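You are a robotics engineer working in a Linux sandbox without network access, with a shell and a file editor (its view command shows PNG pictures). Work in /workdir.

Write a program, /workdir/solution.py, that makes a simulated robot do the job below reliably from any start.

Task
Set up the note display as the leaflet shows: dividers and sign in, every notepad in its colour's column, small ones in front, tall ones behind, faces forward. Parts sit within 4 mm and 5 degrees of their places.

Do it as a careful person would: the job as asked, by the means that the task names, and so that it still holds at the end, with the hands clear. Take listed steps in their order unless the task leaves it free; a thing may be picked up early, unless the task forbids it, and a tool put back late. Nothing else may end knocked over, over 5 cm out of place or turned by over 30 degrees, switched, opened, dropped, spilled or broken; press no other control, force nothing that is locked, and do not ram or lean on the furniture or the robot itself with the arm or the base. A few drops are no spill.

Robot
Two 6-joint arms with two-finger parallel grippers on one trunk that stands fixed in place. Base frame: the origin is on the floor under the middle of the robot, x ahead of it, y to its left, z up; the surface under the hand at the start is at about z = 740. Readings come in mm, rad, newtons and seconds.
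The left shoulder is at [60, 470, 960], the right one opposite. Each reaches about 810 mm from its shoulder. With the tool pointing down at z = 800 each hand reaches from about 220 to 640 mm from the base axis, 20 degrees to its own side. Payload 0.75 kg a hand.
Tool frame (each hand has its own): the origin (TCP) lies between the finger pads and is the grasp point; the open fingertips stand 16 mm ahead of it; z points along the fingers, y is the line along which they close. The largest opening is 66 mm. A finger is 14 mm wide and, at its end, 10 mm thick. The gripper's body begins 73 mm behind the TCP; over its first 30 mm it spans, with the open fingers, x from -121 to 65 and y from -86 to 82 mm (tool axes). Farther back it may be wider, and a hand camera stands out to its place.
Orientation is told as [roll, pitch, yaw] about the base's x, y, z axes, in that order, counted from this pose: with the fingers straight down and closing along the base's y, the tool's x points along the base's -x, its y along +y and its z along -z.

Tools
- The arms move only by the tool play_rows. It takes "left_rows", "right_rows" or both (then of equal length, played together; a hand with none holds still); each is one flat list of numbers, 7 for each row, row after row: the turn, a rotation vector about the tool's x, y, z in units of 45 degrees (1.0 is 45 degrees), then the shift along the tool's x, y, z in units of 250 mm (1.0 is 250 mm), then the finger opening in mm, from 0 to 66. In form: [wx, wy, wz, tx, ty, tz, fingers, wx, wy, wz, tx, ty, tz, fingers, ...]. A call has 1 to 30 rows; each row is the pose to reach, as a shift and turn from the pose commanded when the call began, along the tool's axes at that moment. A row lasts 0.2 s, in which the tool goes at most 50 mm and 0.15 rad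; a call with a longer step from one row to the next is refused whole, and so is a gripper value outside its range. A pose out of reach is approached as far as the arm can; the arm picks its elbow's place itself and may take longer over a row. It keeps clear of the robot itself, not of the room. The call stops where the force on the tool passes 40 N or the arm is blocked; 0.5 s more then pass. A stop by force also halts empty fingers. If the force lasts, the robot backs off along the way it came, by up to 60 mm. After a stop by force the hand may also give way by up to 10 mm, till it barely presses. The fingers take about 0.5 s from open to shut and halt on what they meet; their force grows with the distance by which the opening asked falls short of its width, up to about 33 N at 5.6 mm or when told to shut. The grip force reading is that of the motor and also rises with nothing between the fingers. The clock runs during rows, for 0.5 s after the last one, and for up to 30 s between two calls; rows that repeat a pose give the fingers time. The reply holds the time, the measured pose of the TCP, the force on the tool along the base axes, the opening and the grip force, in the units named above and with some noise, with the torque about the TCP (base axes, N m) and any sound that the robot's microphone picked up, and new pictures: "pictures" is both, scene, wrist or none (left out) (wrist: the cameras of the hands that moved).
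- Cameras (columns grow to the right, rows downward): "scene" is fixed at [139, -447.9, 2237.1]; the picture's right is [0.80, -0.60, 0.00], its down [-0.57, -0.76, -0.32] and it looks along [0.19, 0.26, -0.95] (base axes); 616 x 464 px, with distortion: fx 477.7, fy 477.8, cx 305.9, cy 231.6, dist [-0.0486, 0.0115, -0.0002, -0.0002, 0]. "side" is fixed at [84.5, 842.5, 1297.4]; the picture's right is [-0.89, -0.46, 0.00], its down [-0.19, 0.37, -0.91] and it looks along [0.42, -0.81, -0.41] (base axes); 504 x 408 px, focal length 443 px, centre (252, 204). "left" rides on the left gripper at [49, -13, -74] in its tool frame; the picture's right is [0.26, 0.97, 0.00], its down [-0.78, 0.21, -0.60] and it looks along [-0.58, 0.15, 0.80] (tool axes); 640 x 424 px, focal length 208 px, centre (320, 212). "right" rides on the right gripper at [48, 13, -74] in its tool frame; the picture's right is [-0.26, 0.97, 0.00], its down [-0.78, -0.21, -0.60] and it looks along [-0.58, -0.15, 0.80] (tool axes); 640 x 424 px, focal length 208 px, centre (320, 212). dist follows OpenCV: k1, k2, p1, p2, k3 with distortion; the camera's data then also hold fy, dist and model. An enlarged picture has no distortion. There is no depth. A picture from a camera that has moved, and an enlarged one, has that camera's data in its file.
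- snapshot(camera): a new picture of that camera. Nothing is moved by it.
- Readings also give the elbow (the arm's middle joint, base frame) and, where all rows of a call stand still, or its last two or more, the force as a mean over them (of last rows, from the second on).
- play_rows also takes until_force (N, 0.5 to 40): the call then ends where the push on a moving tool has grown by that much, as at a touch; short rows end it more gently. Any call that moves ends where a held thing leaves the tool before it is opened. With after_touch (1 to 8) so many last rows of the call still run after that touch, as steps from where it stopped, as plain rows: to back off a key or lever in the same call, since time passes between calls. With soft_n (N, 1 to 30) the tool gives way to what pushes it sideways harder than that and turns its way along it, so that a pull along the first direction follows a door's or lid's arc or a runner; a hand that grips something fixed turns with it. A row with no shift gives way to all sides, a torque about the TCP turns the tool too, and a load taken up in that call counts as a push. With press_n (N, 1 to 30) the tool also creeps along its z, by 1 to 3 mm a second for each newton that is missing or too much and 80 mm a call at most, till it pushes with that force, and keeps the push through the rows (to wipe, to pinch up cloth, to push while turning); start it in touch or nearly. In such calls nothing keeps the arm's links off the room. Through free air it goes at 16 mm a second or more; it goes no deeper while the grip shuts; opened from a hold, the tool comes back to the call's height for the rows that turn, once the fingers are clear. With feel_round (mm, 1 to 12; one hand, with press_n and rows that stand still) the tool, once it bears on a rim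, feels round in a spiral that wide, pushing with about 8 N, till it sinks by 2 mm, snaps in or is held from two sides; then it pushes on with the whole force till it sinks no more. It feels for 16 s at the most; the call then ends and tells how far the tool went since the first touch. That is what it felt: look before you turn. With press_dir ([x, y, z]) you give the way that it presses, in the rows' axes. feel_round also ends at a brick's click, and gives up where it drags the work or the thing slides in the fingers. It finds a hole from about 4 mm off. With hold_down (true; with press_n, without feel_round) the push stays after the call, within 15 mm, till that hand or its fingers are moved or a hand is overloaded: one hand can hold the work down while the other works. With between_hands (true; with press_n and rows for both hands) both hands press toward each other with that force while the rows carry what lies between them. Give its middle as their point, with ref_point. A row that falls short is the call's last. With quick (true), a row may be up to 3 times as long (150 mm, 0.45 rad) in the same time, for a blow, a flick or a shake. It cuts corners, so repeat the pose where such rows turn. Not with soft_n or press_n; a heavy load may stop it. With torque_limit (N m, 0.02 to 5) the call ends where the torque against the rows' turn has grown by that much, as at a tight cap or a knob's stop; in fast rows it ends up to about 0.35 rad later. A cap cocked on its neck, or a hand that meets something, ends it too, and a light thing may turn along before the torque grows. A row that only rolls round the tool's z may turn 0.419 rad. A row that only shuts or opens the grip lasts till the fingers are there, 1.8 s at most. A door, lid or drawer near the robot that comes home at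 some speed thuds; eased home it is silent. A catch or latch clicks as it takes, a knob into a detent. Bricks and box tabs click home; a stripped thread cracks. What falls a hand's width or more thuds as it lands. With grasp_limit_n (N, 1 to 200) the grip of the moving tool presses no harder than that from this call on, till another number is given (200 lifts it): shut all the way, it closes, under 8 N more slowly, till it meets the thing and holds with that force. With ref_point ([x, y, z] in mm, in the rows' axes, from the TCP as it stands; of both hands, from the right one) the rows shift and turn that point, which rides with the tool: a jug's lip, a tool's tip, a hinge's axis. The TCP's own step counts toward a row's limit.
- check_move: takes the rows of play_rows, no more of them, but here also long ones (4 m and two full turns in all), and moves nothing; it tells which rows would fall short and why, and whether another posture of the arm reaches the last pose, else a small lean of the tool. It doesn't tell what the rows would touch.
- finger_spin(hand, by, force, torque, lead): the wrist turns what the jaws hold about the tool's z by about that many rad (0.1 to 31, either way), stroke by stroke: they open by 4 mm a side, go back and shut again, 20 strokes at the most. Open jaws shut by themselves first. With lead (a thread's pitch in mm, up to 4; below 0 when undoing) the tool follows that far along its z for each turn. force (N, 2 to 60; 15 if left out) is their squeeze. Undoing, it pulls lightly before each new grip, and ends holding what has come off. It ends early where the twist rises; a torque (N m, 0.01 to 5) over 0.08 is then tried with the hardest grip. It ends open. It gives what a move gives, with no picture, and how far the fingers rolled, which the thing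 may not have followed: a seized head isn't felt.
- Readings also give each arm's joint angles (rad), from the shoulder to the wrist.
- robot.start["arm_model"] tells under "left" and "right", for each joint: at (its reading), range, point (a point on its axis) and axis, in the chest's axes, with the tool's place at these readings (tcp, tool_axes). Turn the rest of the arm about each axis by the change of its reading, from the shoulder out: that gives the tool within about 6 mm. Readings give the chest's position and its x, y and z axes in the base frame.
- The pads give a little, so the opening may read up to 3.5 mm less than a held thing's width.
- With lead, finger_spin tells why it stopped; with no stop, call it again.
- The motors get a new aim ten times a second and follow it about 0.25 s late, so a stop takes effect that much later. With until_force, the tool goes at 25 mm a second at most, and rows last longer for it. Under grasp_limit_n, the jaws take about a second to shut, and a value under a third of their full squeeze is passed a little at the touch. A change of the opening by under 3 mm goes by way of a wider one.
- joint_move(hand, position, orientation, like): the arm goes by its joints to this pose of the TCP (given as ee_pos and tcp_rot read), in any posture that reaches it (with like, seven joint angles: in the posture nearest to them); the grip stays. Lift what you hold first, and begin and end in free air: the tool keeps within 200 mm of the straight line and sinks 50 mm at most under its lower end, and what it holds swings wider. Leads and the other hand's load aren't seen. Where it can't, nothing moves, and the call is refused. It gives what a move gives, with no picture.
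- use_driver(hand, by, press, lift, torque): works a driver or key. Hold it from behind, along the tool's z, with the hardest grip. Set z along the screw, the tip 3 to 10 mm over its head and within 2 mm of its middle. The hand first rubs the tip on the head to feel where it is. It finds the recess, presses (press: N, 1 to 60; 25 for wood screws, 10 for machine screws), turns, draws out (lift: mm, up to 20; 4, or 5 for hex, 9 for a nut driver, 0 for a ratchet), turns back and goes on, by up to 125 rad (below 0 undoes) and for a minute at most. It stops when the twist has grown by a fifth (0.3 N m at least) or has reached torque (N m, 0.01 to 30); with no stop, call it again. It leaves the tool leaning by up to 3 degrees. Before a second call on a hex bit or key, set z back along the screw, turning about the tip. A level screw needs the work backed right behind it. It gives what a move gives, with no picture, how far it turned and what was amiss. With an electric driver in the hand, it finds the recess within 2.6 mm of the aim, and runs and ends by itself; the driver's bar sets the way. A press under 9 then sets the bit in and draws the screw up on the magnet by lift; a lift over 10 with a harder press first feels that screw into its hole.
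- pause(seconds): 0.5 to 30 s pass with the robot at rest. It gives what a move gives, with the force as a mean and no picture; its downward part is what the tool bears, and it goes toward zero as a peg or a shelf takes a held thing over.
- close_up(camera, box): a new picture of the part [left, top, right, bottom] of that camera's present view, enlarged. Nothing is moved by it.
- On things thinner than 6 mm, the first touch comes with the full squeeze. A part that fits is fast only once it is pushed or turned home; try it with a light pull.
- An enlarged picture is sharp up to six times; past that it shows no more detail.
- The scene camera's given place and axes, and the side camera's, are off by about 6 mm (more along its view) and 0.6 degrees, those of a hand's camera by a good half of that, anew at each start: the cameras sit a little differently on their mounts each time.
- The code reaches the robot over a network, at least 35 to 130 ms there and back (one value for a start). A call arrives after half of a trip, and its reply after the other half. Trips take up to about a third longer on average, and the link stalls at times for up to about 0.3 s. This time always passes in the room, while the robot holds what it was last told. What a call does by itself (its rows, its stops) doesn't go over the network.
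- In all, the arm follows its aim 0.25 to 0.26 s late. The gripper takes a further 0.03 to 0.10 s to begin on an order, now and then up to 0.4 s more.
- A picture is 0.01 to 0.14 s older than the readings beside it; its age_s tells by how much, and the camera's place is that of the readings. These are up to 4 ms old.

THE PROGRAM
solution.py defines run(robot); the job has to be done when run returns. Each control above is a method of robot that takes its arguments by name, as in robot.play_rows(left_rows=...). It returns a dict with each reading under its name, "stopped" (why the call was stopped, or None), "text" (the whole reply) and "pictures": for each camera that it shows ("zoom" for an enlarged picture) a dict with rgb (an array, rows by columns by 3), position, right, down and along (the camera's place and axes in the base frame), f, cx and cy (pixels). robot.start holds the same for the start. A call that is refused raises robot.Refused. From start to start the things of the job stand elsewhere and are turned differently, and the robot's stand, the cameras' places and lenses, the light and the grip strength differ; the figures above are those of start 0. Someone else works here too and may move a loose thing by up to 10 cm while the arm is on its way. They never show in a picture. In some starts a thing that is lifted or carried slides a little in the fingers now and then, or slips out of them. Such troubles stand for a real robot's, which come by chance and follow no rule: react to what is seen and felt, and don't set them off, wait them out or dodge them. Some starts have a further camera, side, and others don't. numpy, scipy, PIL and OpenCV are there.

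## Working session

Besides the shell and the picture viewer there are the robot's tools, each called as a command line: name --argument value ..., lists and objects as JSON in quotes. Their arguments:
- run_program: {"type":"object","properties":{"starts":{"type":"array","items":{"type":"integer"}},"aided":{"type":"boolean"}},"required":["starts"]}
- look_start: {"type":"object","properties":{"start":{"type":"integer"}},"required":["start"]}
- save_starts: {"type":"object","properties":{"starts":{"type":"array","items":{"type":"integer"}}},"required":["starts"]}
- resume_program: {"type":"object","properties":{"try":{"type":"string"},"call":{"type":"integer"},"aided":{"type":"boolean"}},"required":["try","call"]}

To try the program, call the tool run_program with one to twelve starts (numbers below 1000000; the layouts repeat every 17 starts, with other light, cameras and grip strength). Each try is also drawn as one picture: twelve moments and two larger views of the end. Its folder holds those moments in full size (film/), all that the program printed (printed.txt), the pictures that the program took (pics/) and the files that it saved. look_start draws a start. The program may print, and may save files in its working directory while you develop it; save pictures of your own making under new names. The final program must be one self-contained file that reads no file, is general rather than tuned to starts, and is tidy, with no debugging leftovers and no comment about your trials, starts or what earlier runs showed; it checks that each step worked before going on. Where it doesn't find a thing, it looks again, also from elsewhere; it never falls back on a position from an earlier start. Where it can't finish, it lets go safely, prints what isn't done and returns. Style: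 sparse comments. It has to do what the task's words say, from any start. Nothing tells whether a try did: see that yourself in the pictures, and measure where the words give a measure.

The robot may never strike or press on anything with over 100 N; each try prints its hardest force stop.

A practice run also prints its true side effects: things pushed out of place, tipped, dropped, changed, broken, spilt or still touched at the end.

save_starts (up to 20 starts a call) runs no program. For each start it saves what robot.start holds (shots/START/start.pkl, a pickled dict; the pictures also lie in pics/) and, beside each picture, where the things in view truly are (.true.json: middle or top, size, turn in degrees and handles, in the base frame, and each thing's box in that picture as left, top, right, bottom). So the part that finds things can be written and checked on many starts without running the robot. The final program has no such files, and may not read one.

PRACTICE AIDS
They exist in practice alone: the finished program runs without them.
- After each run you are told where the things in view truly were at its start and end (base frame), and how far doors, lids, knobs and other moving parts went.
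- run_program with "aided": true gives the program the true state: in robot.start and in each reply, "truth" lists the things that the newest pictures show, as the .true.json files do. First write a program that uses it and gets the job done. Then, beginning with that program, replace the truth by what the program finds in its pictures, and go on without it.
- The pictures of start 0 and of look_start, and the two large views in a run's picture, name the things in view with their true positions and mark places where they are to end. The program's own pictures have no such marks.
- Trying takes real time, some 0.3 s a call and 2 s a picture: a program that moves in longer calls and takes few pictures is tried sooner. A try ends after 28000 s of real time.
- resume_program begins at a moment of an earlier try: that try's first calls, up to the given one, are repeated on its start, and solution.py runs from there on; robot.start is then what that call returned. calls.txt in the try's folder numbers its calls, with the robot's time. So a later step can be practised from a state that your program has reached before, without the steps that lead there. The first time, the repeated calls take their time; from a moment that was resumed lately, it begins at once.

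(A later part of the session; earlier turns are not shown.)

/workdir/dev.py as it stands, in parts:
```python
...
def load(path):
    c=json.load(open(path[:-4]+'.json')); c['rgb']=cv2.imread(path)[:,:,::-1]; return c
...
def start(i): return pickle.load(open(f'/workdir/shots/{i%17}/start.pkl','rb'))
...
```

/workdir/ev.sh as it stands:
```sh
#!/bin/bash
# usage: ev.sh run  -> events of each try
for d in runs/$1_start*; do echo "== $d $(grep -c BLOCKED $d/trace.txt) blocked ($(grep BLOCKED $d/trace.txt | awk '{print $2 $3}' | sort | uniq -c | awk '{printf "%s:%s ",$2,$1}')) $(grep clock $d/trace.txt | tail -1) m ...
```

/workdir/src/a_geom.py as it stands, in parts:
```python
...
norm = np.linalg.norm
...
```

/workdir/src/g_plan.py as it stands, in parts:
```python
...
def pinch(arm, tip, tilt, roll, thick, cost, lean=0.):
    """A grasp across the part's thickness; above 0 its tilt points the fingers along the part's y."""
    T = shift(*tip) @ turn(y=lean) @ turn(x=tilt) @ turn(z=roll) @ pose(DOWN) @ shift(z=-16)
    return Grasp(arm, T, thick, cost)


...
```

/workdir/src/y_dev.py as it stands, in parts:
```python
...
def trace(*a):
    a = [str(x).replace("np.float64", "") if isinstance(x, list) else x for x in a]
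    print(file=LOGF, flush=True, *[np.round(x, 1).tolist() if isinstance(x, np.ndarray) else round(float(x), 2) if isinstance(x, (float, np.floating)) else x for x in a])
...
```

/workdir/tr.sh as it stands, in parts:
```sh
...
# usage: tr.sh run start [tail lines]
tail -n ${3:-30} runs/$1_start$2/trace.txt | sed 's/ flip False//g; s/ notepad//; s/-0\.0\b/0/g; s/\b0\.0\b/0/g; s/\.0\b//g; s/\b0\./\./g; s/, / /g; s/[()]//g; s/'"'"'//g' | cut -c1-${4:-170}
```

```bash
cd /workdir; ./ev.sh 022; ls runs/022_start31; tail -20 runs/022_start31/printed.txt
```

```text
== runs/022_start26 8 blocked (divider3:1 sign1:4 small0:2 tall0:1 ) clock 1221.4 cpu 207.14 call 1220 min review  0.81 0.0 [
TROUBLE the yellow small has slid in the fingers [27.2 0.1 0 66.1] [469.9 36.3 825] call 871
== runs/022_start27 1 blocked (tall0:1 ) clock 851.4 cpu 145.69 call 830 min review 
TROUBLE the yellow square has slid in the fingers [28 0.2 0 65.4] [460.5 4 847.1] call 569
TROUBLE the blue small slipped in the fingers [22.5 0.2 0.1 8.4] [358.3 96.4 792.8] call 848
FOUND blue small 1.63 astray [15.8 0.1 -0.1 358.9 114.5 756.7] 
TROUBLE the blue small has slid in the fingers [0.2 65.8 27.7 0.1] [418.7 -126.4 820.2] call 907
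TROUBLE the blue small slipped in the fingers [0.2 65.8 22.3 0.1] [368.2 26.8 989] call 909
TROUBLE the blue small has slid in the fingers [0.1 65.8 22.3 0.1] [423.8 -78.4 836.9] call 941
== runs/022_start28 7 blocked (divider3:3 sign1:2 small0:1 tall1:1 ) clock 1257.7 cpu 212.14 call 1236 min review  0.79 0.0 [
TROUBLE the divider has slid in the fingers [0 65.6 33.6 4] [517.9 -86.8 837.5] call 160
TROUBLE the blue tall has slid in the fingers [33.2 0 0 66.1] [420 30.8 852.2] call 426
== runs/022_start29 3 blocked (sign1:1 small1:2 ) clock 1204.5 cpu 211.37 call 1150 min review  0.72 0.0 [
TROUBLE the yellow square slipped in the fingers [0 0.6 0.1 8.4] [459.3 110.1 756.7] call 575
TROUBLE the blue small has slid in the fingers [26.7 0 0 65.5] [413.2 -95.4 825.1] call 899
== runs/022_start30 4 blocked (divider0:1 divider1:1 sign1:1 small0:1 ) clock 1033.1 cpu 183.82 call 1065 min review  0.81 0.0 [
== runs/022_start31 24 blocked (divider1:1 divider3:7 square1:6 tall0:4 tall1:6 ) STOPPED left stopped in row 3 (left hand): the force on the tool passed its limit at 40 N (the readings are from after the stop); the commanded pose is now the measured one clock: 2078.9 min review 
TROUBLE the divider has slid in the fingers [0.1 65.9 28.2 4] [655.6 -296.5 866.9] call 77
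STOPPED right stopped in row 7 right hand: the held thing left the tool; the commanded pose is now the measured one clock: 99.2
TROUBLE the divider slipped in the fingers [0 65.9 19 0.1] [599.8 -669.4 908.3] call 80
TROUBLE the divider was not found [0 65.9 0.1 65.9] [609.8 -42.9 790.5] call 127
TROUBLE the divider was not found [0.1 65.9 0.1 65.9] [637.4 -6.4 816.6] call 175
TROUBLE the divider was not found [0.1 65.9 0.1 65.9] [625.5 63 802] call 229
TROUBLE the divider was not found [0 65.9 0.1 65.9] [646.5 -32.7 778.8] call 277
TROUBLE the divider was not found [0 65.9 0 65.9] [646.9 -39.7 793.4] call 326
TROUBLE the divider was not found [0.1 65.9 0.1 65.9] [612.4 20.5 847.8] call 384
TROUBLE the divider does not go in [0.1 65.9 28.2 4.2] [525.8 -90.4 771.5] call 546
STOPPED right stopped in row 10 right hand: the force on the tool passed its limit at 40 N the readings are from after the stop; t
STOPPED right stopped in row 6 right hand: the force on the tool passed its limit at 40 N the readings are from after the stop; th
== runs/022_start32 4 blocked (divider0:1 sign0:1 sign1:2 ) clock 1418.8 cpu 262.9 call 1293 min review  0.78 0.0 [
TROUBLE the green tall has slid in the fingers [0 65.6 20.7 0.3] [551.7 -139.1 882.3] call 453
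TROUBLE the green square slipped in the fingers [16.2 0.1 0.1 7.9] [394.6 15.2 895.6] call 715
FOUND green square 1.81 astray [-19.8 -88.3 -20.2 407.1 247.5 744.5] 
TROUBLE no grasp found for the green square [0.1 66 0.1 66.2] [407.1 247.5 744.5] call 753
FOUND green square 1.81 astray [-19.9 -88.4 -20.1 407 247.5 744.6] 
TROUBLE no grasp found for the green square [0.1 66 0 66.2] [407 247.5 744.6] call 776
FOUND green square 1.81 astray [-19.9 -88.4 -20.1 407 247.6 744.6] 
TROUBLE no grasp found for the green square [0 66 0.1 66.2] [407 247.6 744.6] call 799
FOUND green square 1.8 astray [-19.9 -88.4 -20.2 407.1 247.4 744.5] 
TROUBLE no grasp found for the green square [0.1 66 0 66.2] [407.1 247.4 744.5] call 822
FOUND green square 1.79 astray [-19.9 -88.4 -20.2 407.1 247.4 744.6] 
TROUBLE no grasp found for the green square [0.1 66 0.1 66.2] [407.1 247.4 744.6] call 845
== runs/022_start33 2 blocked (sign1:1 square1:1 ) clock 1233.3 cpu 199.08 call 1141 min review  0.77 0.0 [
TROUBLE the yellow square slipped in the fingers [0.3 1 0.1 8.2] [489.9 181.7 769.5] call 545
TROUBLE the yellow small has slid in the fingers [31 0 0.1 65.9] [461.5 47.1 822.8] call 853
calls.txt
film
film.png
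ov
pics
printed.txt
solution.py
trace.txt
    ~~~~~~~~~~^^^^^^^^^^^^^^^^^^^^^^^^^^^^^^^^^^^^^^^^^^^^^^^^^^^^^^^^^^^^
  File "solution.py", line 1700, in watch
    self.travel(arm, self.planner.post(arm, target, normal, busy))
                     ~~~~~~~~~~~~~~~~~^^^^^^^^^^^^^^^^^^^^^^^^^^^
  File "solution.py", line 1578, in post
    options.append((cost + norm(gap(arm.tool.T, T) * WEIGHTS) / 2000, len(options), T))
                                ~~~^^^^^^^^^^^^^^^
  File "solution.py", line 828, in gap
    return np.r_[rotvec(B[:3, :3] @ A[:3, :3].T), B[:3, 3] - A[:3, 3]]
                 ~~~~~~^^^^^^^^^^^^^^^^^^^^^^^^^
  File "solution.py", line 33, in rotvec
    return Rotation.from_matrix(R[:3, :3]).as_rotvec()
           ~~~~~~~~~~~~~~~~~~~~^^^^^^^^^^^
  File "scipy/spatial/transform/_rotation.pyx", line 1159, in scipy.spatial.transform._rotation.Rotation.from_matrix
    u, s, vh = gufunc(a, signature=signature)
               ~~~~~~^^^^^^^^^^^^^^^^^^^^^^^^
    raise LinAlgError("SVD did not converge")
numpy.linalg.LinAlgError: SVD did not converge
```

```bash
cd /workdir; f(){ sed 's/ flip False//g; s/ notepad//; s/-0\.0\b/0/g; s/\b0\.0\b/0/g; s/\.0\b//g; s/\b0\./\./g; s/, / /g; s/[()]//g; s/'"'"'//g' | cut -c1-170; }; grep -n -m1 PLAN runs/022_start31/trace.txt; sed -n '/PLAN/,$p' runs/022_start31/trace.txt | head -60 | f; sed -n 60,85p runs/022_start31/calls.txt | cut -c1-200
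```

```text
33:PLAN divider 1.58 |r tilt 50 lean 0 roll -1 th 4.8 at [0, -30, 52] [0.0, 1.5]
PLAN divider 1.58 |r tilt 50 lean 0 roll -1 th 4.8 at [0 -30 52] [0 1.5]
  route right 2 0 2 3 [25 22.3]
  arrived right [.1 .3 .5 1.9 -1.9 -.2] [.2 .2 2.4 .4 -.3 -.3]
  look right .76 [-1.3 1.7 -.2 3 2.5 3.9] [.78 [0 0 .2 -.1 -.1 0] ] 9
  look right .77 [.1 -.2 0 .2 -.4 .2] [.71 [0 0 0 -.1 -.2 0] ] 10
  settled 0 [.1 .2 0 .3 .7 .3]
  settled 1 [.5 -.1 .3 .1 -.4 .4]
CLOSED divider 4 27.8 [.8 0 -.1 .3 0 .6]
  look right .73 [-.1 0 0 -1.1 .3 0] [.65 [0 -.1 -.2 .2 0 .3] ] 11
  settled 3 [0 -.6 .4 1.3 1 1.6]
  settled 3 [-.3 -.2 -.2 .8 .1 -.2]
  look right .75 [-.2 .1 0 -.8 .3 .8] [.7 [-.1 .2 -.1 0 -.2 -.2] ] 12
  route right -19.76 3 .39 7 [21.6 6]
  arrived right [21.8 -18.5 18.6 -77.3 -283.1 108.6] [.6 .7 1.5 1.5 -1 -1]
  post left 1.36 [526.2 -1.8 833.6] [461.6 136.6 975.6]
  route left 3 0 3 2 [25 25]
  arrived left [.4 .2 .5 -2.3 -.6 .5] [.6 .3 1.7 .6 .7 -1]
  wider left [.6 .61 .61]
  look left .62 [.2 3.9 .6 14.4 -2.3 3.9] [] 13
  wider right [.36 .63 .63]
  wider left [.56 .56 .56]
  look right .63 [-1 -.5 1.1 -2.3 3.3 -3.1] [0 [1.3 0 -.3 .3 .7 2.9] ] 14
  look left .59 [-.5 -.6 .2 1.7 -2.3 .3] [.26 [1.3 0 -.3 .3 .7 2.9] ] 15
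  wider right [.65 .64 .65]
  wider left [.59 .59 .59]
  look right .64 [0 .1 0 .1 .1 -.1] [.53 [.6 0 -3.2 2 -9.2 .3] ] 16
  look left .61 [-.5 -.3 .2 1 -1.9 .2] [.59 [.6 0 -3.2 2 -9.2 .3] ] 17
  wider right [.64 .64 .64]
  wider left [.61 .61 .61]
  look right .63 [0 .2 -.1 .3 .5 -.1] [.45 [.4 0 -2.1 0 -13.2 3.4] ] 18
  look left .64 [-.7 -.4 .2 1.6 -2.7 1] [.61 [.4 0 -2.1 0 -13.2 3.4] ] 19
INHAND 28.2 [-1.8 .3 -1.8 -5.8 -.9 13.3]
TROUBLE the divider has slid in the fingers [.1 65.9 28.2 4] [655.6 -296.5 866.9] call 77
  route left 3 0 3 2 [25 25]
  arrived left [0 .1 -.2 1.7 1 1.9] [.5 -.4 2 .4 1.3 -.8]
  route right 2 0 2 4 [9.4 25]
STOPPED right stopped in row 7 right hand: the held thing left the tool; the commanded pose is now the measured one clock: 99.2
left_ee_pos: [276.4 268.6 1066.6]
left_tcp_rot: [-.182 -.422 -1.216]
left_ft_force: [1.4 1.4 1.3]
left_ft_torque: [.1 .31 -.14]
left_opening: 65.9
left_finger_force: .1
left_joint angles: [.471 -.36 0 1.984 .429 1.347 -.845]
left_elbow: [16.2 494 1262.6]
rig
TROUBLE the divider slipped in the fingers [0 65.9 19 .1] [599.8 -669.4 908.3] call 80
  route right -11.68 2 -3.57 6 [-26.5 25]
  arrived right [-3.6 -.3 -4.3 -23.8 42.5 13.4] [.8 .3 1.4 .9 .9 -1.4]
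  post left 1.08 [371.9 22.4 1074.7] [249.9 66.8 1166.8]
  route left 3 0 3 2 [25 25]
  arrived left [.2 .6 .1 1.1 -1.7 4.3] [1.4 0 1.5 -.8 1.3 1.1]
  look left .7 [.1 .1 -.4 -2.4 -4.2 -.2] [] 20
  look right .7 [1.3 .4 .1 -.1 5.3 -.6] [.46 [.3 .2 -.4 .2 4.1 2.4] ] 21
  look left .69 [.1 0 0 -.4 .4 .9] [.17 [.3 .2 -.4 .2 4.1 2.4] ] 22
  look right .71 [0 0 -.1 .5 -.1 -.7] [.46 [-6.2 -2.6 .4 2.5 6.5 1.1] ] 23
  look left .7 [.2 0 0 -.4 .7 .1] [.36 [-6.2 -2.6 .4 2.5 6.5 1.1] ] 24
  look right .72 [-.1 0 -.1 0 -.7 -.5] [.46 [5.7 -.3 -.2 1.2 17.2 9.4] ] 25
  look left .7 [.1 0 -.1 -.7 .5 .2] [.39 [5.7 -.3 -.2 1.2 17.2 9.4] ] 26
  route left 3 0 3 2 [25 25]
60 69.3 s snapshot
61 69.5 s close_up
62 76.2 s play_rows
63 80.7 s play_rows
64 83.6 s play_rows
65 83.7 s snapshot
66 84.9 s snapshot
67 85.1 s close_up
68 85.7 s snapshot
69 85.9 s close_up
70 87.3 s snapshot
71 87.4 s close_up
72 88.2 s snapshot
73 88.3 s close_up
74 89.7 s snapshot
75 89.9 s close_up
76 90.5 s snapshot
77 90.7 s close_up
78 94.0 s play_rows
79 96.9 s play_rows
80 99.2 s play_rows
81 107.4 s play_rows
82 110.0 s play_rows
83 115.1 s play_rows
84 115.2 s snapshot
85 115.5 s snapshot
```

View /workdir/runs/022_start31/film.png

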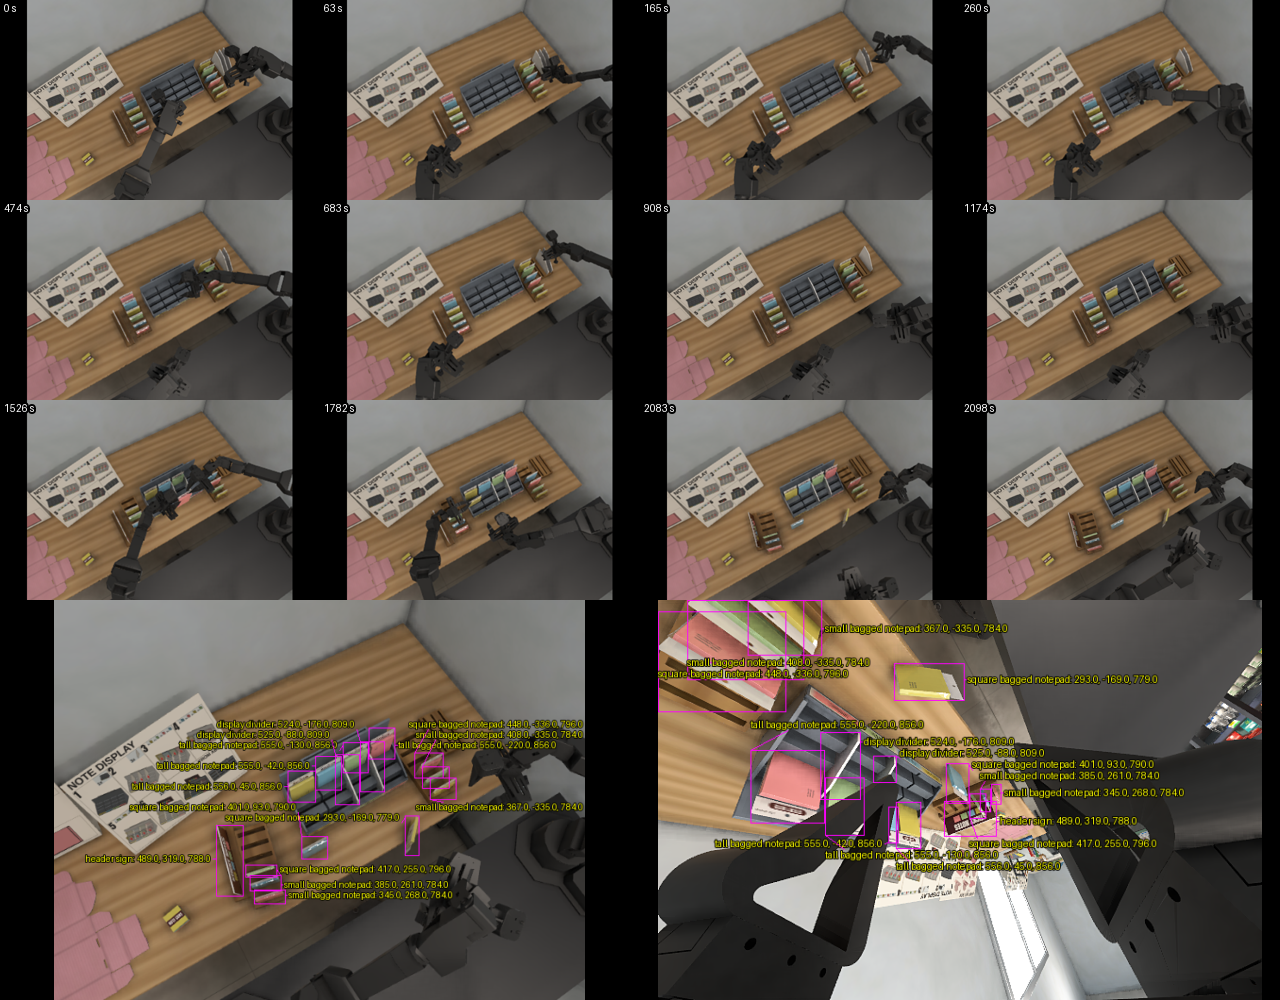

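```bash
cd /workdir; cat > arr.py <<'E'
import sys,re,glob,numpy as np
for d in sorted(glob.glob('runs/%s_start*'%sys.argv[1])):
    L=open(d+'/trace.txt').read().split('\n'); last={}; n=0; cross=0
    for i,l in enumerate(L):
        m=re.match(r'  arrived (\w+) (\[.*?\]) (\[.*?\])',l)
        if m:
            e=np.array(eval(m[2])); q=np.array(eval(m[3])); n+=1
            c = m[1] in last and last[m[1]][4]*q[4]<0; cross+=c
            if np.linalg.norm(e[3:])>12 or np.linalg.norm(e[:3])>3: print(d[-7:],i,m[1],e.round().astype(int).tolist(),last.get(m[1]),q)
            last[m[1]]=q
    print(d,n,'cross',cross)
E
python3 arr.py 022 | cut -c1-170; python3 - <<'E'
import pickle,glob
s=pickle.load(open(glob.glob('/workdir/shots/*/start.pkl')[0],'rb'))
print(s['arm_model']['right']['range'])
E
```

```text
runs/022_start26 102 cross 2
start27 646 left [0, -1, 1, -6, 0, -144] [ 0.8  0.3  1.4  0.5  1.  -1. ] [ 1.3 -0.1  1.  -0.1  2.2  0.2]
start27 664 left [16, 28, 54, -48, 80, -356] [ 1.3 -0.1  1.  -0.1  2.2  0.2] [ 1.3 -0.1  1.  -0.1  2.2  0.2]
start27 670 left [-1, 30, -4, -87, -160, -334] [ 1.3 -0.1  1.  -0.1  2.2  0.2] [ 1.3 -0.1  1.  -0.1  2.2  0.2]
start27 693 left [19, 48, 37, -123, 187, -365] [ 1.3 -0.1  1.  -0.1  2.2  0.2] [ 1.3 -0.1  1.  -0.1  2.2  0.2]
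start27 705 left [-10, 22, -9, -85, -177, -143] [ 1.3 -0.1  1.  -0.1  2.2  0.2] [ 1.3 -0.1  1.  -0.1  2.2  0.2]
start27 710 left [16, 46, 47, -12, 176, -153] [ 1.3 -0.1  1.  -0.1  2.2  0.2] [ 1.5 -0.   1.  -0.2  2.2  0.5]
start27 721 left [-16, 25, -14, -84, -209, -109] [ 1.5 -0.   1.  -0.2  2.2  0.5] [ 1.5 -0.   1.1 -0.1  2.2  0.4]
start27 726 left [-14, 49, 23, -42, 119, -314] [ 1.5 -0.   1.1 -0.1  2.2  0.4] [ 1.6  0.2  1.1 -0.3  2.2  0.8]
start27 738 left [-36, 29, -31, -86, -213, -30] [ 1.6  0.2  1.1 -0.3  2.2  0.8] [ 1.6  0.2  1.1 -0.3  2.2  0.8]
start27 743 left [-16, 48, 21, 72, 19, -158] [ 1.6  0.2  1.1 -0.3  2.2  0.8] [ 1.6  0.2  1.1 -0.4  2.2  0.9]
start27 753 left [-20, 8, -26, -38, -58, -49] [ 1.6  0.2  1.1 -0.4  2.2  0.9] [ 1.6  0.2  1.1 -0.3  2.2  0.9]
start27 761 left [-49, 4, -20, -4, 205, 16] [ 1.6  0.2  1.1 -0.3  2.2  0.9] [ 1.1  0.5  1.5 -0.6  1.8  1.6]
start27 766 left [-31, 20, -19, 65, 25, -155] [ 1.1  0.5  1.5 -0.6  1.8  1.6] [ 1.1  0.1  1.6 -0.5  1.5  0.4]
start27 770 left [-45, 13, -23, -77, -77, -111] [ 1.1  0.1  1.6 -0.5  1.5  0.4] [ 1.4 -0.2  1.4 -0.7  2.   0.4]
start27 787 left [-45, 11, -24, -81, -74, -116] [ 1.4 -0.2  1.4 -0.7  2.   0.4] [ 1.4 -0.2  1.4 -0.7  1.9  0.4]
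runs/022_start27 98 cross 2
runs/022_start28 108 cross 0
runs/022_start29 97 cross 2
runs/022_start30 84 cross 0
start31 45 right [22, -18, 19, -77, -283, 109] [ 0.2  0.2  2.4  0.4 -0.3 -0.3] [ 0.6  0.7  1.5  1.5 -1.  -1. ]
start31 80 right [-4, 0, -4, -24, 42, 13] [ 0.6  0.7  1.5  1.5 -1.  -1. ] [ 0.8  0.3  1.4  0.9  0.9 -1.4]
start31 94 right [-3, 0, -6, 8, 18, -1] [ 0.8  0.3  1.4  0.9  0.9 -1.4] [ 1.4 -0.3  1.7 -0.   1.7  0.1]
start31 105 right [-4, -2, 0, -9, 32, -14] [ 1.4 -0.3  1.7 -0.   1.7  0.1] [ 0.2 -0.1  2.2  0.   0.5 -0.1]
start31 110 right [0, -2, -4, -20, 23, -12] [ 0.2 -0.1  2.2  0.   0.5 -0.1] [-0.   0.   1.9  0.3  0.9 -1. ]
start31 136 right [0, 0, -1, -9, -4, -14] [-0.   0.   1.9  0.3  0.9 -1. ] [ 1.   0.4  1.6 -0.8  0.7  1.1]
start31 141 right [-2, 0, -3, -12, 36, 7] [ 1.   0.4  1.6 -0.8  0.7  1.1] [ 0.7  0.4  1.6  0.6  0.5 -1.1]
start31 168 right [-2, 0, -3, 8, 28, -13] [ 1.4 -0.2  1.7 -0.1  1.7  0.2] [ 1.1  0.5  1.6 -0.8  0.7  1.1]
start31 173 right [-1, -1, -2, -14, 22, -2] [ 1.1  0.5  1.6 -0.8  0.7  1.1] [ 0.7  0.4  1.7  0.6  0.5 -1.1]
start31 184 right [-2, -1, -3, -4, 16, -5] [ 0.7  0.4  1.7  0.6  0.5 -1.1] [ 0.  -0.3  2.4  0.1  0.4 -0.3]
start31 214 right [-1, 0, -1, -7, 1, -14] [-0.1 -0.1  2.2  0.2  0.7 -0.7] [ 0.9  0.6  1.2 -0.5  1.   0.9]
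start31 219 right [-1, 0, -2, 2, 19, -4] [ 0.9  0.6  1.2 -0.5  1.   0.9] [ 0.8  0.3  1.6 -0.2  0.6  0.1]
start31 275 right [-1, 0, -2, -6, 15, 0] [ 1.   0.7  1.2 -0.8  0.9  1.2] [ 0.5  0.2  1.9  0.5  0.4 -0.9]
start31 282 right [-1, -2, -4, -9, 11, 0] [ 0.5  0.2  1.9  0.5  0.4 -0.9] [ 0.6 -0.4  2.   0.4  1.3 -0.9]
start31 302 right [-1, 0, -1, -5, 11, 3] [ 1.   0.4  1.6 -0.8  0.6  1.2] [ 0.7  0.4  1.6  0.6  0.5 -1.1]
start31 485 right [-1, 0, -2, 8, 15, -5] [ 1.3 -0.2  1.7 -0.1  1.7  0.2] [ 0.9  0.4  1.7 -0.9  0.5  1.1]
start31 503 left [0, -6, 0, -26, -2, -4] [ 1.1  1.2  0.2 -0.   0.9 -0. ] [ 1.1  1.2  0.2 -0.   0.8 -0. ]
start31 507 left [1, 5, -1, -5, -8, -16] [ 1.1  1.2  0.2 -0.   0.8 -0. ] [ 0.5 -0.3  1.9  0.4  1.5 -0.8]
start31 529 left [-2, 4, 3, 18, 6, -6] [ 0.5 -0.3  1.9  0.4  1.5 -0.8] [ 1.   0.4  1.6 -0.7  0.7  1. ]
start31 534 left [-1, 4, 0, 13, -2, -1] [ 1.   0.4  1.6 -0.7  0.7  1. ] [ 0.8  0.4  1.4  0.1  0.8 -0.2]
start31 538 left [1, 5, -1, -7, -7, -13] [ 0.8  0.4  1.4  0.1  0.8 -0.2] [ 0.5 -0.3  1.9  0.4  1.4 -0.8]
start31 557 right [-2, -1, -1, -5, 12, -9] [ 0.6  0.4  1.7  0.6  0.5 -1.1] [ 0.1  0.2  1.9 -0.1  0.6  0. ]
start31 571 left [-2, 5, 0, 13, -5, -8] [ 0.5 -0.3  1.9  0.4  1.4 -0.8] [ 0.6  0.2  1.9  0.8  0.5 -1.2]
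start31 657 left [0, 5, -2, -4, -7, -11] [ 0.6  0.2  1.9  0.8  0.5 -1.2] [ 0.5 -0.4  1.9  0.4  1.4 -0.7]
start31 659 right [-2, 0, -2, -11, 17, 4] [ 0.8  0.7  0.9 -0.4  1.2  0.8] [ 0.8  0.4  1.1  0.5  1.1 -1.1]
start31 662 left [-1, 4, 3, 2, -9, 4] [ 0.5 -0.4  1.9  0.4  1.4 -0.7] [ 1.5  0.1  1.4 -0.8  1.4  1.1]
start31 668 left [-1, 3, -1, -9, -2, -9] [ 1.5  0.1  1.4 -0.8  1.4  1.1] [ 0.5 -0.4  2.   0.4  1.4 -0.8]
start31 673 left [-2, 4, 0, 10, 0, -6] [ 0.5 -0.4  2.   0.4  1.4 -0.8] [ 0.6  0.2  1.9  0.9  0.4 -1.3]
start31 718 left [1, 4, -2, -1, -6, -8] [ 0.6  0.2  1.9  0.9  0.4 -1.3] [ 0.5 -0.4  2.   0.4  1.4 -0.8]
start31 720 right [-3, -1, -2, -9, 15, -4] [ 0.8  0.7  0.9 -0.4  1.2  0.8] [-0.   0.3  1.7 -0.   0.8 -0.1]
start31 736 left [0, 6, 0, -3, -2, -14] [ 0.5 -0.4  2.   0.4  1.4 -0.8] [ 1.3 -0.2  1.6  0.   1.8  0.2]
start31 758 right [-1, 0, -2, 11, 16, -4] [-0.1  0.3  1.7  0.1  0.8 -0.2] [ 0.7  0.5  1.2 -0.2  1.2  0.6]
start31 761 left [-2, 3, -1, 16, 2, -3] [ 1.3 -0.2  1.6  0.   1.8  0.2] [ 0.8  0.5  1.5  0.6  0.4 -0.8]
start31 803 left [1, 3, 0, -2, -4, -5] [ 0.8  0.5  1.5  0.6  0.4 -0.8] [ 0.5 -0.4  2.   0.4  1.4 -0.8]
start31 805 right [0, 0, -2, -21, 3, -2] [ 0.7  0.5  1.2 -0.2  1.2  0.6] [ 0.   0.6  1.3  0.7  1.3 -1.8]
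start31 816 right [0, -1, -1, -11, 6, -2] [ 0.   0.6  1.3  0.7  1.3 -1.8] [ 0.6  0.4  1.5  0.7  1.  -1.3]
start31 819 left [1, 5, 2, 20, -6, -1] [ 0.5 -0.4  2.   0.4  1.4 -0.8] [ 1.2  0.2  1.7 -0.8  0.7  1. ]
start31 825 left [-2, 3, -3, 20, -2, 3] [ 1.2  0.2  1.7 -0.8  0.7  1. ] [ 0.7  0.4  1.6  1.1  0.8 -1.6]
start31 836 left [0, 4, -3, 13, -7, -1] [ 0.7  0.4  1.6  1.1  0.8 -1.6] [ 0.4  0.7  1.   1.   1.1 -1.5]
start31 896 left [0, 7, 0, 16, 1, 2] [ 0.3  0.7  1.   0.7  1.3 -1.6] [ 1.3 -0.2  1.7  0.   1.8  0.2]
start31 903 right [-1, 1, -2, 8, 11, -11] [ 1.3 -0.3  1.7 -0.1  1.7  0.2] [ 1.3  0.8  1.1 -1.   0.9  1.3]
start31 915 left [-4, 6, 3, 39, 25, 8] [ 1.3 -0.2  1.7  0.   1.8  0.2] [ 0.7  0.3  1.8 -0.5  0.8  0.9]
start31 920 left [1, 2, 0, 8, -10, -5] [ 0.7  0.3  1.8 -0.5  0.8  0.9] [ 0.2  0.3  1.6  0.6  0.9 -1.3]
start31 946 left [2, 2, -2, 23, -10, 15] [ 0.3  0.8  1.   0.8  1.3 -1.6] [ 0.7  0.4  1.5  0.8  0.9 -1.3]
start31 964 left [0, 2, -2, 3, 0, 2] [ 0.7  0.4  1.5  0.8  0.9 -1.3] [ 0.5 -0.4  2.   0.4  1.3 -0.8]
start31 966 right [-1, 0, -2, -16, 9, 2] [ 0.6  0.4  1.7  1.4  0.9 -1.9] [ 0.5  0.7  1.   1.   1.1 -1.5]
start31 969 left [-1, 4, 3, 22, 1, 1] [ 0.5 -0.4  2.   0.4  1.3 -0.8] [ 1.1  0.5  1.5 -0.9  0.7  1.2]
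start31 1034 right [0, 0, -1, -15, 0, -1] [ 0.5  0.7  1.   1.   1.1 -1.5] [-0.   0.5  1.5  0.9  1.3 -2. ]
start31 1047 left [-1, 4, 3, 25, 0, 4] [ 0.5 -0.4  2.   0.4  1.3 -0.8] [ 1.2  0.7  1.1 -0.8  0.9  1.1]
start31 1074 left [-2, 1, -1, 8, -4, -9] [ 1.2  0.7  1.1 -0.8  0.9  1.1] [ 0.1  0.9  1.   1.1  1.3 -1.9]
start31 1086 left [-2, 3, -3, 28, -2, 1] [ 0.1  0.9  1.   1.1  1.3 -1.9] [ 0.7  0.6  1.5  1.2  0.7 -1.6]
start31 1109 left [0, 2, -2, 10, -6, 4] [ 0.7  0.4  1.1  0.6  1.2 -1. ] [ 0.7  0.6  1.4  1.2  0.7 -1.6]
start31 1118 right [0, 0, -2, -9, 9, 2] [ 1.3 -0.1  2.  -1.1  0.9  1.4] [ 0.6  0.3  1.5  0.6  1.1 -1.3]
start31 1132 left [0, 3, 1, 16, -3, 2] [ 0.5 -0.4  2.   0.4  1.3 -0.8] [ 1.2  0.6  1.2 -0.7  0.8  0.9]
start31 1197 left [2, 0, -1, 11, -4, 11] [ 0.2  0.7  1.3  0.8  1.2 -1.7] [ 0.5  0.7  1.1  0.7  1.2 -1.3]
start31 1286 left [1, 1, -3, -3, -3, 7] [ 0.5  0.7  1.1  0.7  1.2 -1.3] [ 0.7  0.4  1.1  0.6  1.2 -1. ]
start31 1301 left [-44, 21, 0, -28, 155, -76] [ 0.7  0.4  1.1  0.6  1.2 -1. ] [ 0.7  0.5  1.3  0.2  0.1 -0.7]
start31 1318 left [-40, -10, 2, -85, 212, 12] [ 0.7  0.5  1.3  0.2  0.1 -0.7] [ 0.7  1.   0.3  0.3  0.6 -0.7]
start31 1321 right [-1, -1, -1, -2, 5, -11] [ 0.6 -0.4  2.   0.3  1.3 -0.8] [ 0.6  0.2  1.1 -0.1  0.9 -0.1]
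start31 1330 left [-42, -39, -7, 27, 136, 41] [ 0.7  1.   0.3  0.3  0.6 -0.7] [ 0.7  0.5  1.5  2.5  0.3 -3. ]
start31 1345 left [-15, -27, -10, -312, -114, 111] [ 0.7  0.5  1.5  2.5  0.3 -3. ] [ 1.   1.   0.3  0.5  0.6 -0.4]
start31 1348 right [0, 0, -1, 9, 7, -8] [ 0.6 -0.4  2.   0.3  1.3 -0.8] [ 1.5  0.1  1.9 -1.1  1.   1.6]
start31 1418 left [-10, -53, -7, -64, -107, 198] [ 1.   1.   0.3  0.5  0.6 -0.4] [ 1.1  1.   1.6  2.9  0.9 -3.1]
start31 1422 left [1, -55, 19, -168, -40, 278] [ 1.1  1.   1.6  2.9  0.9 -3.1] [ 0.9  0.6  2.1  2.6  1.  -3.1]
start31 1424 right [0, 0, -1, -10, 6, 0] [ 0.6 -0.4  2.   0.3  1.3 -0.8] [ 0.1  0.4  1.7  0.5  1.2 -1.8]
start31 1434 left [2, -57, 19, -168, -45, 276] [ 0.9  0.6  2.1  2.6  1.  -3.1] [ 0.9  0.6  2.1  2.6  1.1 -3.1]
start31 1436 right [0, -1, -1, -13, 12, -4] [ 0.1  0.4  1.7  0.5  1.2 -1.8] [ 0.6  0.7  0.9  0.4  1.2 -1.1]
start31 1475 left [-80, 4, -62, -173, 204, 53] [ 0.9  0.6  2.1  2.6  1.1 -3.1] [ 0.9  1.   0.3 -1.   1.9  0.7]
start31 1477 right [0, 0, -2, -11, 16, -6] [ 0.6  0.7  0.9  0.4  1.2 -1.1] [ 0.8  0.5  0.8  0.2  1.4 -0.8]
start31 1480 left [-37, 11, -12, -181, 241, 147] [ 0.9  1.   0.3 -1.   1.9  0.7] [ 0.8  0.5  0.7 -0.9  1.9  0.8]
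start31 1487 left [-132, -84, -50, -81, 264, 96] [ 0.8  0.5  0.7 -0.9  1.9  0.8] [ 0.7  1.2  0.8 -1.9  2.1  2.2]
start31 1489 right [0, 0, -2, -13, 16, 0] [ 0.8  0.5  0.8  0.2  1.4 -0.8] [ 0.8  0.4  1.2  0.5  1.1 -1. ]
start31 1492 left [-52, -82, -34, -101, 168, 266] [ 0.7  1.2  0.8 -1.9  2.1  2.2] [ 0.9  1.2  0.6 -2.   2.1  2.1]
start31 1510 left [-160, -36, 9, 128, 63, -245] [ 0.9  1.2  0.6 -2.   2.1  2.1] [ 0.2 -0.3  2.7 -2.6  2.2  1.8]
start31 1512 right [-1, -2, -1, -6, 8, -9] [ 0.8  0.4  1.2  0.5  1.1 -1. ] [ 0.8  0.5  0.8  0.3  1.4 -0.8]
start31 1515 left [-56, -79, 43, -85, 402, 186] [ 0.2 -0.3  2.7 -2.6  2.2  1.8] [ 0.3  0.5  2.3 -2.8  2.2  1.9]
start31 1522 right [-1, -1, -2, -16, 15, -5] [ 0.8  0.5  0.8  0.3  1.4 -0.8] [ 0.8  0.4  1.2  0.5  1.1 -1. ]
start31 1525 left [-58, -87, 79, 10, 180, 52] [ 0.3  0.5  2.3 -2.8  2.2  1.9] [ 1.   0.3  2.6 -2.8  2.2  1. ]
start31 1532 left [-58, -35, 29, -260, 144, -350] [ 1.   0.3  2.6 -2.8  2.2  1. ] [ 0.4  0.3  0.3  0.2  1.2 -1.1]
start31 1534 right [0, -2, -1, -7, 2, -16] [ 0.8  0.4  1.2  0.5  1.1 -1. ] [ 0.9  0.7  1.1  0.3  1.  -0.9]
start31 1538 right [0, -1, -3, -3, 12, -7] [ 0.9  0.7  1.1  0.3  1.  -0.9] [ 0.6 -0.4  2.   0.3  1.3 -0.8]
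start31 1540 left [-64, -9, 23, -319, -140, 298] [ 0.4  0.3  0.3  0.2  1.2 -1.1] [ 1.3  1.1  0.6 -1.6  0.8  0.9]
start31 1582 left [-8, 6, 51, -62, -115, -79] [ 1.3  1.1  0.6 -1.6  0.8  0.9] [ 1.6  0.3  0.8 -0.1  2.2 -0.5]
start31 1584 right [-1, -1, -1, 6, 7, -9] [ 0.6 -0.4  2.   0.3  1.3 -0.8] [ 1.4 -0.3  1.7 -0.1  1.7  0.2]
start31 1590 left [-12, 23, 74, -245, -218, 27] [ 1.6  0.3  0.8 -0.1  2.2 -0.5] [ 1.5  0.6  0.3 -0.3  2.1 -1.2]
runs/022_start31 199 cross 2
runs/022_start32 146 cross 2
runs/022_start33 105 cross 0
[[-3.05433, 3.05433], [-1.81514, 1.22173], [0.0, 0.0], [0.03491, 3.10669], [-3.05433, 3.05433], [-1.8326, 2.19911], [-3.05433, 3.05433]]
```

```bash
cd /workdir; f(){ sed 's/ flip False//g; s/ notepad//; s/-0\.0\b/0/g; s/\b0\.0\b/0/g; s/\.0\b//g; s/\b0\./\./g; s/, / /g; s/[()]//g; s/'"'"'//g' | cut -c1-150; }; grep -nE '^(PLAN|TROUBLE|STOPPED|FOUND|BLOCKED|PLACED|MISSED|rack|SEEK)' runs/022_start31/trace.txt | tail -n +14 | f | cut -c1-140
```

```text
466:TROUBLE the divider was not found [0 65.9 0 65.9] [646.9 -39.7 793.4] call 326
471:SEEK divider [646.9 -39.7 793.4] [400 [647 -40 740] 400 [483 -460 787] 372 [483 -459 790] 300 [534 -434 804] 300 [526 -2 809]]
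554:TROUBLE the divider was not found [.1 65.9 .1 65.9] [612.4 20.5 847.8] call 384
556:PLAN divider .85 |r tilt 25 lean 0 roll -1 th 4.8 at [0 8 77] [0 1.5]
599:BLOCKED divider 3 21.5 23.4 [.1 -.9 -.4 .3 -2.3 23.5]
608:BLOCKED divider 3 21.5 22.77 [.6 -.9 -.4 .3 -1.8 23.4]
617:BLOCKED divider 3 21.5 22.89 [.4 -1 -.4 .3 -1.6 23.3]
626:BLOCKED divider 3 21.5 19.45 [1 -.8 -.2 .4 0 20.5]
635:BLOCKED divider 3 21.5 22.42 [.7 -1 -.4 .3 -1.7 23.2]
644:BLOCKED divider 3 21.5 21.88 [.6 -1 -.4 .3 -.7 22.5]
646:TROUBLE the divider does not go in [.1 65.9 28.2 4.2] [525.8 -90.4 771.5] call 546
647:STOPPED right stopped in row 10 right hand: the force on the tool passed its limit at 40 N the readings are from after the stop; the com
667:PLAN divider .08 |r tilt 25 lean 0 roll -1 th 4.7 at [0 6 76] [0 1.5]
701:BLOCKED divider 3 21.5 21.29 [-.2 .1 0 -.3 .2 21.1]
715:PLACED divider .82 [-.3 -.2 -.1 .4 -.7 -.1]
717:PLAN divider .03 |r tilt 15 lean 0 roll -1 th 4.8 at [0 8 77] [0 1.5]
724:STOPPED right stopped in row 6 right hand: the force on the tool passed its limit at 40 N the readings are from after the stop; the comm
734:MISSED divider .2 19.6 [.2 -4.1 -.4 -18.4 -.4 -24.6]
735:TROUBLE the fingers did not shut on the divider as they should [0 65.9 19.6 .2] [529.5 -494.1 746.1] call 639
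740:rack .4 [0 0 0 0 0 0]
741:SEEK divider [529.5 -494.1 746.1] [8375 [563 -539 741] 7729 [558 -536 742] 2000 [529 -494 804] 400 [529 -494 740] 300 [526 -178 809]]
747:FOUND divider 1.77 astray [4.8 2.9 -92.1 538 -490.8 750.8] 
748:PLAN divider .77 |r tilt 15 lean 0 roll -1 th 4.8 at [0 8 77] [0 1.5]
779:BLOCKED divider 1 58.8 56.34 [.6 -.4 0 -.5 -1.6 56.2]
800:PLACED divider .85 [-.2 -.2 -.3 .1 -1.2 -.1]
802:PLAN yellow tall 4.81 |r tilt 40 lean 0 roll -1 th .5 at [5 -10 110] |l tilt -60 lean 0 roll 1 th .5 at [5 20 115] [0 1.5] [421.6 -66.8 
852:BLOCKED tall 0 70 66.5 [.1 -.2 -.4 -2.7 -.3 66.5]
862:BLOCKED tall 1 19 45.46 [-.1 -5.9 -.2 22.9 2 45.5]
871:BLOCKED tall 1 19 44.58 [.1 -1.3 2.3 4.8 1.5 44.6]
884:PLACED yellow tall .76 [.2 -.3 1.1 .9 -.5 -.1]
886:PLAN blue tall 6.23 |l tilt -40 lean 0 roll 1 th .5 at [5 10 110] |r tilt 60 lean 0 roll -1 th .5 at [5 -20 115] [0 7] [421.6 26.8 862.2
894:MISSED blue tall 0 19.8 [-2 -.6 .9 -12.8 1.6 -18.9]
895:TROUBLE the fingers did not shut on the blue tall as they should [19.8 0 .2 65.9] [573.4 172.8 746] call 892
900:rack .74 [0 0 0 0 0 0]
901:SEEK blue tall [573.4 172.8 746] [4394 [590 168 765] 3637 [590 166 765] 2000 [574 173 813] 400 [573 173 740] 300 [557 -46 857]]
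932:FOUND blue tall 1.53 rack [.1 -.2 -2.7 574.1 171 746.1] 
933:PLAN blue tall 6.23 |l tilt -40 lean 0 roll 1 th .5 at [5 10 110] |r tilt 60 lean 0 roll -1 th .5 at [5 -20 115] [0 7] [421.6 26.8 862.2
989:BLOCKED tall 1 19 21.16 [.8 -1 -.5 1.4 4 21.2]
998:BLOCKED tall 1 19 17.66 [.2 -.4 .6 .2 4.3 17.7]
1007:BLOCKED tall 1 19 20.86 [1.2 -.1 0 -2.7 8 20.9]
1016:BLOCKED tall 1 19 20.47 [.6 -.2 -.3 -2.7 9.1 20.5]
1029:PLACED blue tall .79 [0 -.1 .2 .2 2.5 -.2]
1031:PLAN green tall .43 |r tilt 50 lean 0 roll -1 th .5 at [5 10 113] [0 1.5]
1069:PLACED green tall .76 [.1 0 .4 0 1.8 -.2]
1071:PLAN pink tall 5.57 |l tilt -60 lean 0 roll 1 th 9.3 at [0 22 85] |r tilt 40 lean 0 roll -1 th .5 at [5 0 110] [0 1.5] [424.1 -72.8 877
1095:TROUBLE the pink tall has slid in the fingers [28 9.3 0 65.9] [421.2 -51.4 847.6] call 1189
1106:PLAN pink tall 3.22 |l tilt -58 lean 0 roll 1 th 9.6 at [0 29 74] |r tilt 40 lean 0 roll -1 th .5 at [5 10 110] [0 1.5] [424.1 -81.2 88
1145:BLOCKED tall 0 70 70.06 [.4 -.5 -.1 -.7 2.5 70.1]
1154:BLOCKED tall 0 70 69.65 [-.2 -1.2 -.4 1.5 -1.1 69.7]
1163:BLOCKED tall 0 70 68.81 [-.4 -.4 .1 .7 1.1 68.8]
1180:PLACED pink tall .76 [.2 .2 0 0 -.4 -.1]
1182:PLAN yellow square 1.3 |l tilt -40 lean -3 roll 1 th .5 at [1 20 85] [-1.9 2.5]
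1222:BLOCKED square 1 19 30.49 [10 3.6 3.6 -18.5 9.7 30.5]
1241:BLOCKED square 1 19 39.4 [8.6 6.2 5.3 -1.7 3.2 39.4]
1252:BLOCKED square 1 19 40.06 [5.5 -8.3 .5 -5.3 5.1 40.1]
1262:BLOCKED square 1 19 41.47 [2.4 -.2 3 -2.1 7 41.5]
1271:BLOCKED square 1 19 41.92 [1.1 -4.9 1.9 -4.4 8.1 41.9]
1281:BLOCKED square 1 19 40.8 [2.4 -5.2 1.8 -5.2 9.4 40.8]
1283:TROUBLE the yellow square does not go in [28.1 2.7 0 65.7] [506 52.5 809.2] call 1484
1298:PLAN yellow square 8.16 |l tilt -78 lean -1 roll 1 th .3 at [0 26 83] |r tilt 50 lean 0 roll -1 th 9.3 at [0 -8 60] |l tilt -50 lean -3
1315:TROUBLE the yellow square has slid in the fingers [26.5 0 0 65.7] [618.4 34.8 980.9] call 1518
1327:TROUBLE the display is not in sight [26.9 0 .1 65.7] [673.3 -34.3 1039.7] call 1523
1342:PLAN yellow square .23 |l tilt -51 lean -3 roll 1 th .3 at [1 27 82] [0 1.5]
1360:TROUBLE the yellow square is not seen in the hand [26.7 0 0 65.7] [427.3 -272.9 1069] call 1563
1361:STOPPED left stopped in row 2 left hand: the force on the tool passed its limit at 40 N the readings are from after the stop; the comma
1373:STOPPED left stopped in row 9 left hand: the force on the tool passed its limit at 40 N the readings are from after the stop; the comma
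1382:TROUBLE the arm was stopped on its way [26.7 0 0 65.7] [365.9 -269.8 753.7] call 1567
1384:STOPPED left stopped in row 7 left hand: the force on the tool passed its limit at 55 N the readings are from after the stop; the comma
1394:TROUBLE the arm was stopped on its way [26.3 0 0 65.7] [337.5 -206.5 668.2] call 1568
1396:STOPPED left stopped in row 2 left hand: the force on the tool passed its limit at 40 N the readings are from after the stop; the comma
1405:TROUBLE the arm was stopped on its way [26.3 0 0 65.7] [324.9 -215.9 720.1] call 1571
1407:STOPPED left stopped in row 5 left hand: the force on the tool passed its limit at 55 N the readings are from after the stop; the comma
1417:TROUBLE the arm was stopped on its way [26.4 0 0 65.7] [309 -184.8 690.1] call 1572
1421:PLAN blue square 3.49 |r tilt 30 lean -4 roll -1 th .5 at [1 -20 85] [-3.5 4]
1440:STOPPED left stopped in row 12 left hand: the force on the tool passed its limit at 55 N the readings are from after the stop; the comm
1450:TROUBLE the arm was stopped on its way [.2 65.9 27.1 0] [499.1 -35 874.1] call 1616
1452:STOPPED left stopped in row 4 left hand: the force on the tool passed its limit at 50 N the readings are from after the stop; the comma
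1462:TROUBLE the arm was stopped on its way [.2 65.8 27 0] [497.9 -34.7 868.7] call 1618
1464:STOPPED left stopped in row 4 left hand: the force on the tool passed its limit at 45 N the readings are from after the stop; the comma
1474:TROUBLE the arm was stopped on its way [.1 65.9 27 0] [497.9 -34.7 868.7] call 1619
1486:TROUBLE the display is not in sight [0 66 26.7 0] [407.3 -3.1 970.8] call 1636
1498:TROUBLE the display is not in sight [.1 66 27 0] [406.3 23.6 976.3] call 1645
1500:STOPPED left stopped in row 3 left hand: the force on the tool passed its limit at 40 N the readings are from after the stop; the comma
1509:TROUBLE the arm was stopped on its way [.2 66 27 0] [406.3 23.6 976.3] call 1648
1521:TROUBLE the display is not in sight [.1 66 26.6 0] [413.1 -7.2 971.6] call 1658
1531:TROUBLE the display is not in sight [0 66 26.9 0] [406 24.5 983.3] call 1664
1537:PLAN green square 6.65 |l tilt -50 lean -3 roll 1 th .5 at [2 20 86] |r tilt 20 lean -4 roll 1 th .5 at [1 -20 84] [-3.5 4] [389.3 -63.
1543:TROUBLE the green square is not where it was [0 13.9 .1 12.2] [496.7 181.7 746] call 1688
1545:TROUBLE no free way found [0 13.9 .1 12.2] [496.7 181.7 746] call 1689
1547:TROUBLE no free way found [0 13.9 .1 12.2] [496.7 181.7 746] call 1689
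1549:TROUBLE no free way found [0 13.9 .1 12.2] [496.7 181.7 746] call 1689
1551:TROUBLE no free way found [0 13.9 .1 12.2] [496.7 181.7 746] call 1689
1553:TROUBLE no free way found [0 13.9 .1 12.2] [496.7 181.7 746] call 1689
1555:TROUBLE no free way found [0 13.9 .1 12.2] [496.7 181.7 746] call 1689
1557:TROUBLE no free way found [0 13.9 .1 12.2] [496.7 181.7 746] call 1689
1559:PLAN pink square .71 |r tilt 10 lean -4 roll -1 th .5 at [1 0 83] [-1.9 2.5]
1561:STOPPED left stopped in row 3 left hand: the force on the tool passed its limit at 40 N the readings are from after the stop; the comma
1570:TROUBLE the arm was stopped on its way [.1 65.9 .1 12.2] [447.1 -336.7 746] call 1691
1572:STOPPED left stopped in row 3 left hand: the force on the tool passed its limit at 40 N the readings are from after the stop; the comma
1581:TROUBLE the arm was stopped on its way [.1 65.9 .1 12.2] [447.1 -336.7 746] call 1692
1586:rack .75 [0 0 0 0 0 0]
1587:SEEK pink square [447.1 -336.7 746] [4300 [inf -inf -inf] 3972 [537 102 742] 3163 [501 329 740] 2075 [455 -356 764] 2000 [447 -337 797]
```

```bash
cd /workdir
ls shots | head -30 | tr '\n' ' '; ls shots/0 shots/0/pics 2>/dev/null; python3 - <<'E'
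import glob,json,pickle
for d in sorted(glob.glob('/workdir/shots/*'),key=lambda s:int(s.split('/')[-1])):
    f=glob.glob(d+'/pics/*scene.true.json')
    if not f: continue
    t=json.load(open(f[0])); t=t['things'] if isinstance(t,dict) else t
    D=[x for x in t if 'display' in x['name'] and 'divider' not in x['name']]
    print(d.split('/')[-1], [ (round(x.get('centre',x.get('top'))[0]),round(x.get('centre',x.get('top'))[1])) for x in D][:1], bool(glob.glob(d+'/pics/*side.png')),end='; ')
E
f(){ sed 's/ flip False//g; s/ notepad//; s/-0\.0\b/0/g; s/\b0\.0\b/0/g; s/\.0\b//g; s/\b0\./\./g; s/, / /g; s/[()]//g; s/'"'"'//g' | cut -c1-150; }; echo; sed -n 636,648p runs/022_start27/trace.txt | f
```

```text
0 1 10 11 12 13 14 15 16 2 3 4 5 6 7 8 9 shots/0:
pics
start.pkl

shots/0/pics:
000_left.json
000_left.png
000_left.true.json
000_right.json
000_right.png
000_right.true.json
000_scene.json
000_scene.png
000_scene.true.json
000_side.json
000_side.png
000_side.true.json
0 [] True; 1 [] True; 2 [] True; 3 [] True; 4 [] True; 5 [] True; 6 [] True; 7 [] True; 8 [] True; 9 [] True; 10 [] True; 11 [] True; 12 [] True; 13 [] True; 14 [] True; 15 [] True; 16 [] True; 
  post right 1.24 [367.9 8.3 1026] [193.5 -7 1139.3]
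  route right .17 0 .17 3 [25 25]
  arrived right [-.2 -.2 .5 -5.2 -1.8 -.7] [1.6 .4 1 -.9 1.6 1.4]
  look right .81 [0 -.1 -.1 .4 .2 -.7] [] 221
  look left .76 [-.3 -.3 .5 -2.3 .2 -2.8] [.49 [1.2 -1.6 1.3 2 3.1 -2.8] ] 222
  look right .82 [0 0 -.1 0 0 .2] [.25 [1.2 -1.6 1.3 2 3.1 -2.8] ] 223
  look left .76 [0 0 0 -.5 0 -.4] [.46 [2.6 -1.5 1.2 2.9 -16.7 -23.9] ] 224
  look right .82 [0 0 0 0 .3 0] [.33 [2.6 -1.5 1.2 2.9 -16.7 -23.9] ] 225
  look left .77 [0 -.1 .1 -.1 -.2 -.4] [.61 [3.2 .2 -.4 .1 10 .2] ] 226
  look right .82 [0 0 0 -.2 -.2 0] [.4 [3.2 .2 -.4 .1 10 .2] ] 227
  route left -6.51 2 .71 6 [25 17]
  arrived left [.4 -.9 .7 -5.7 .5 -144] [1.3 -.1 1 -.1 2.2 .2]
  route right 3 0 3 2 [25 25]
```

View /workdir/start0/pics/000_side.png

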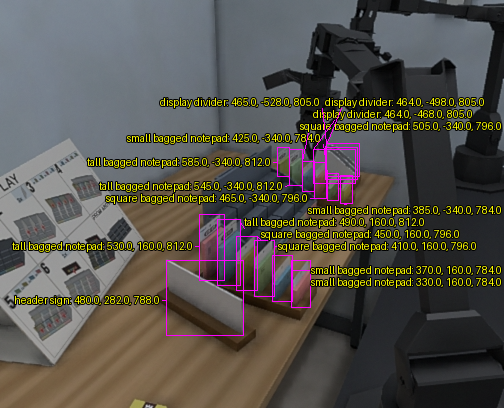

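```bash
cd /workdir; ls runs/022_start30/pics | head -5; python3 - <<'E'
import cv2,numpy as np,glob
fs=sorted(glob.glob('/workdir/runs/022_start30/pics/*scene.png'))[:1]+sorted(glob.glob('/workdir/shots/0/pics/*scene.png'))
ims=[(255*(cv2.imread(f)/255.)**.5).astype(np.uint8) for f in fs]
cv2.imwrite('/workdir/v/a.png',np.hstack(ims))
E
```

```text
000_left.json
000_left.png
000_right.json
000_right.png
000_scene.json
```

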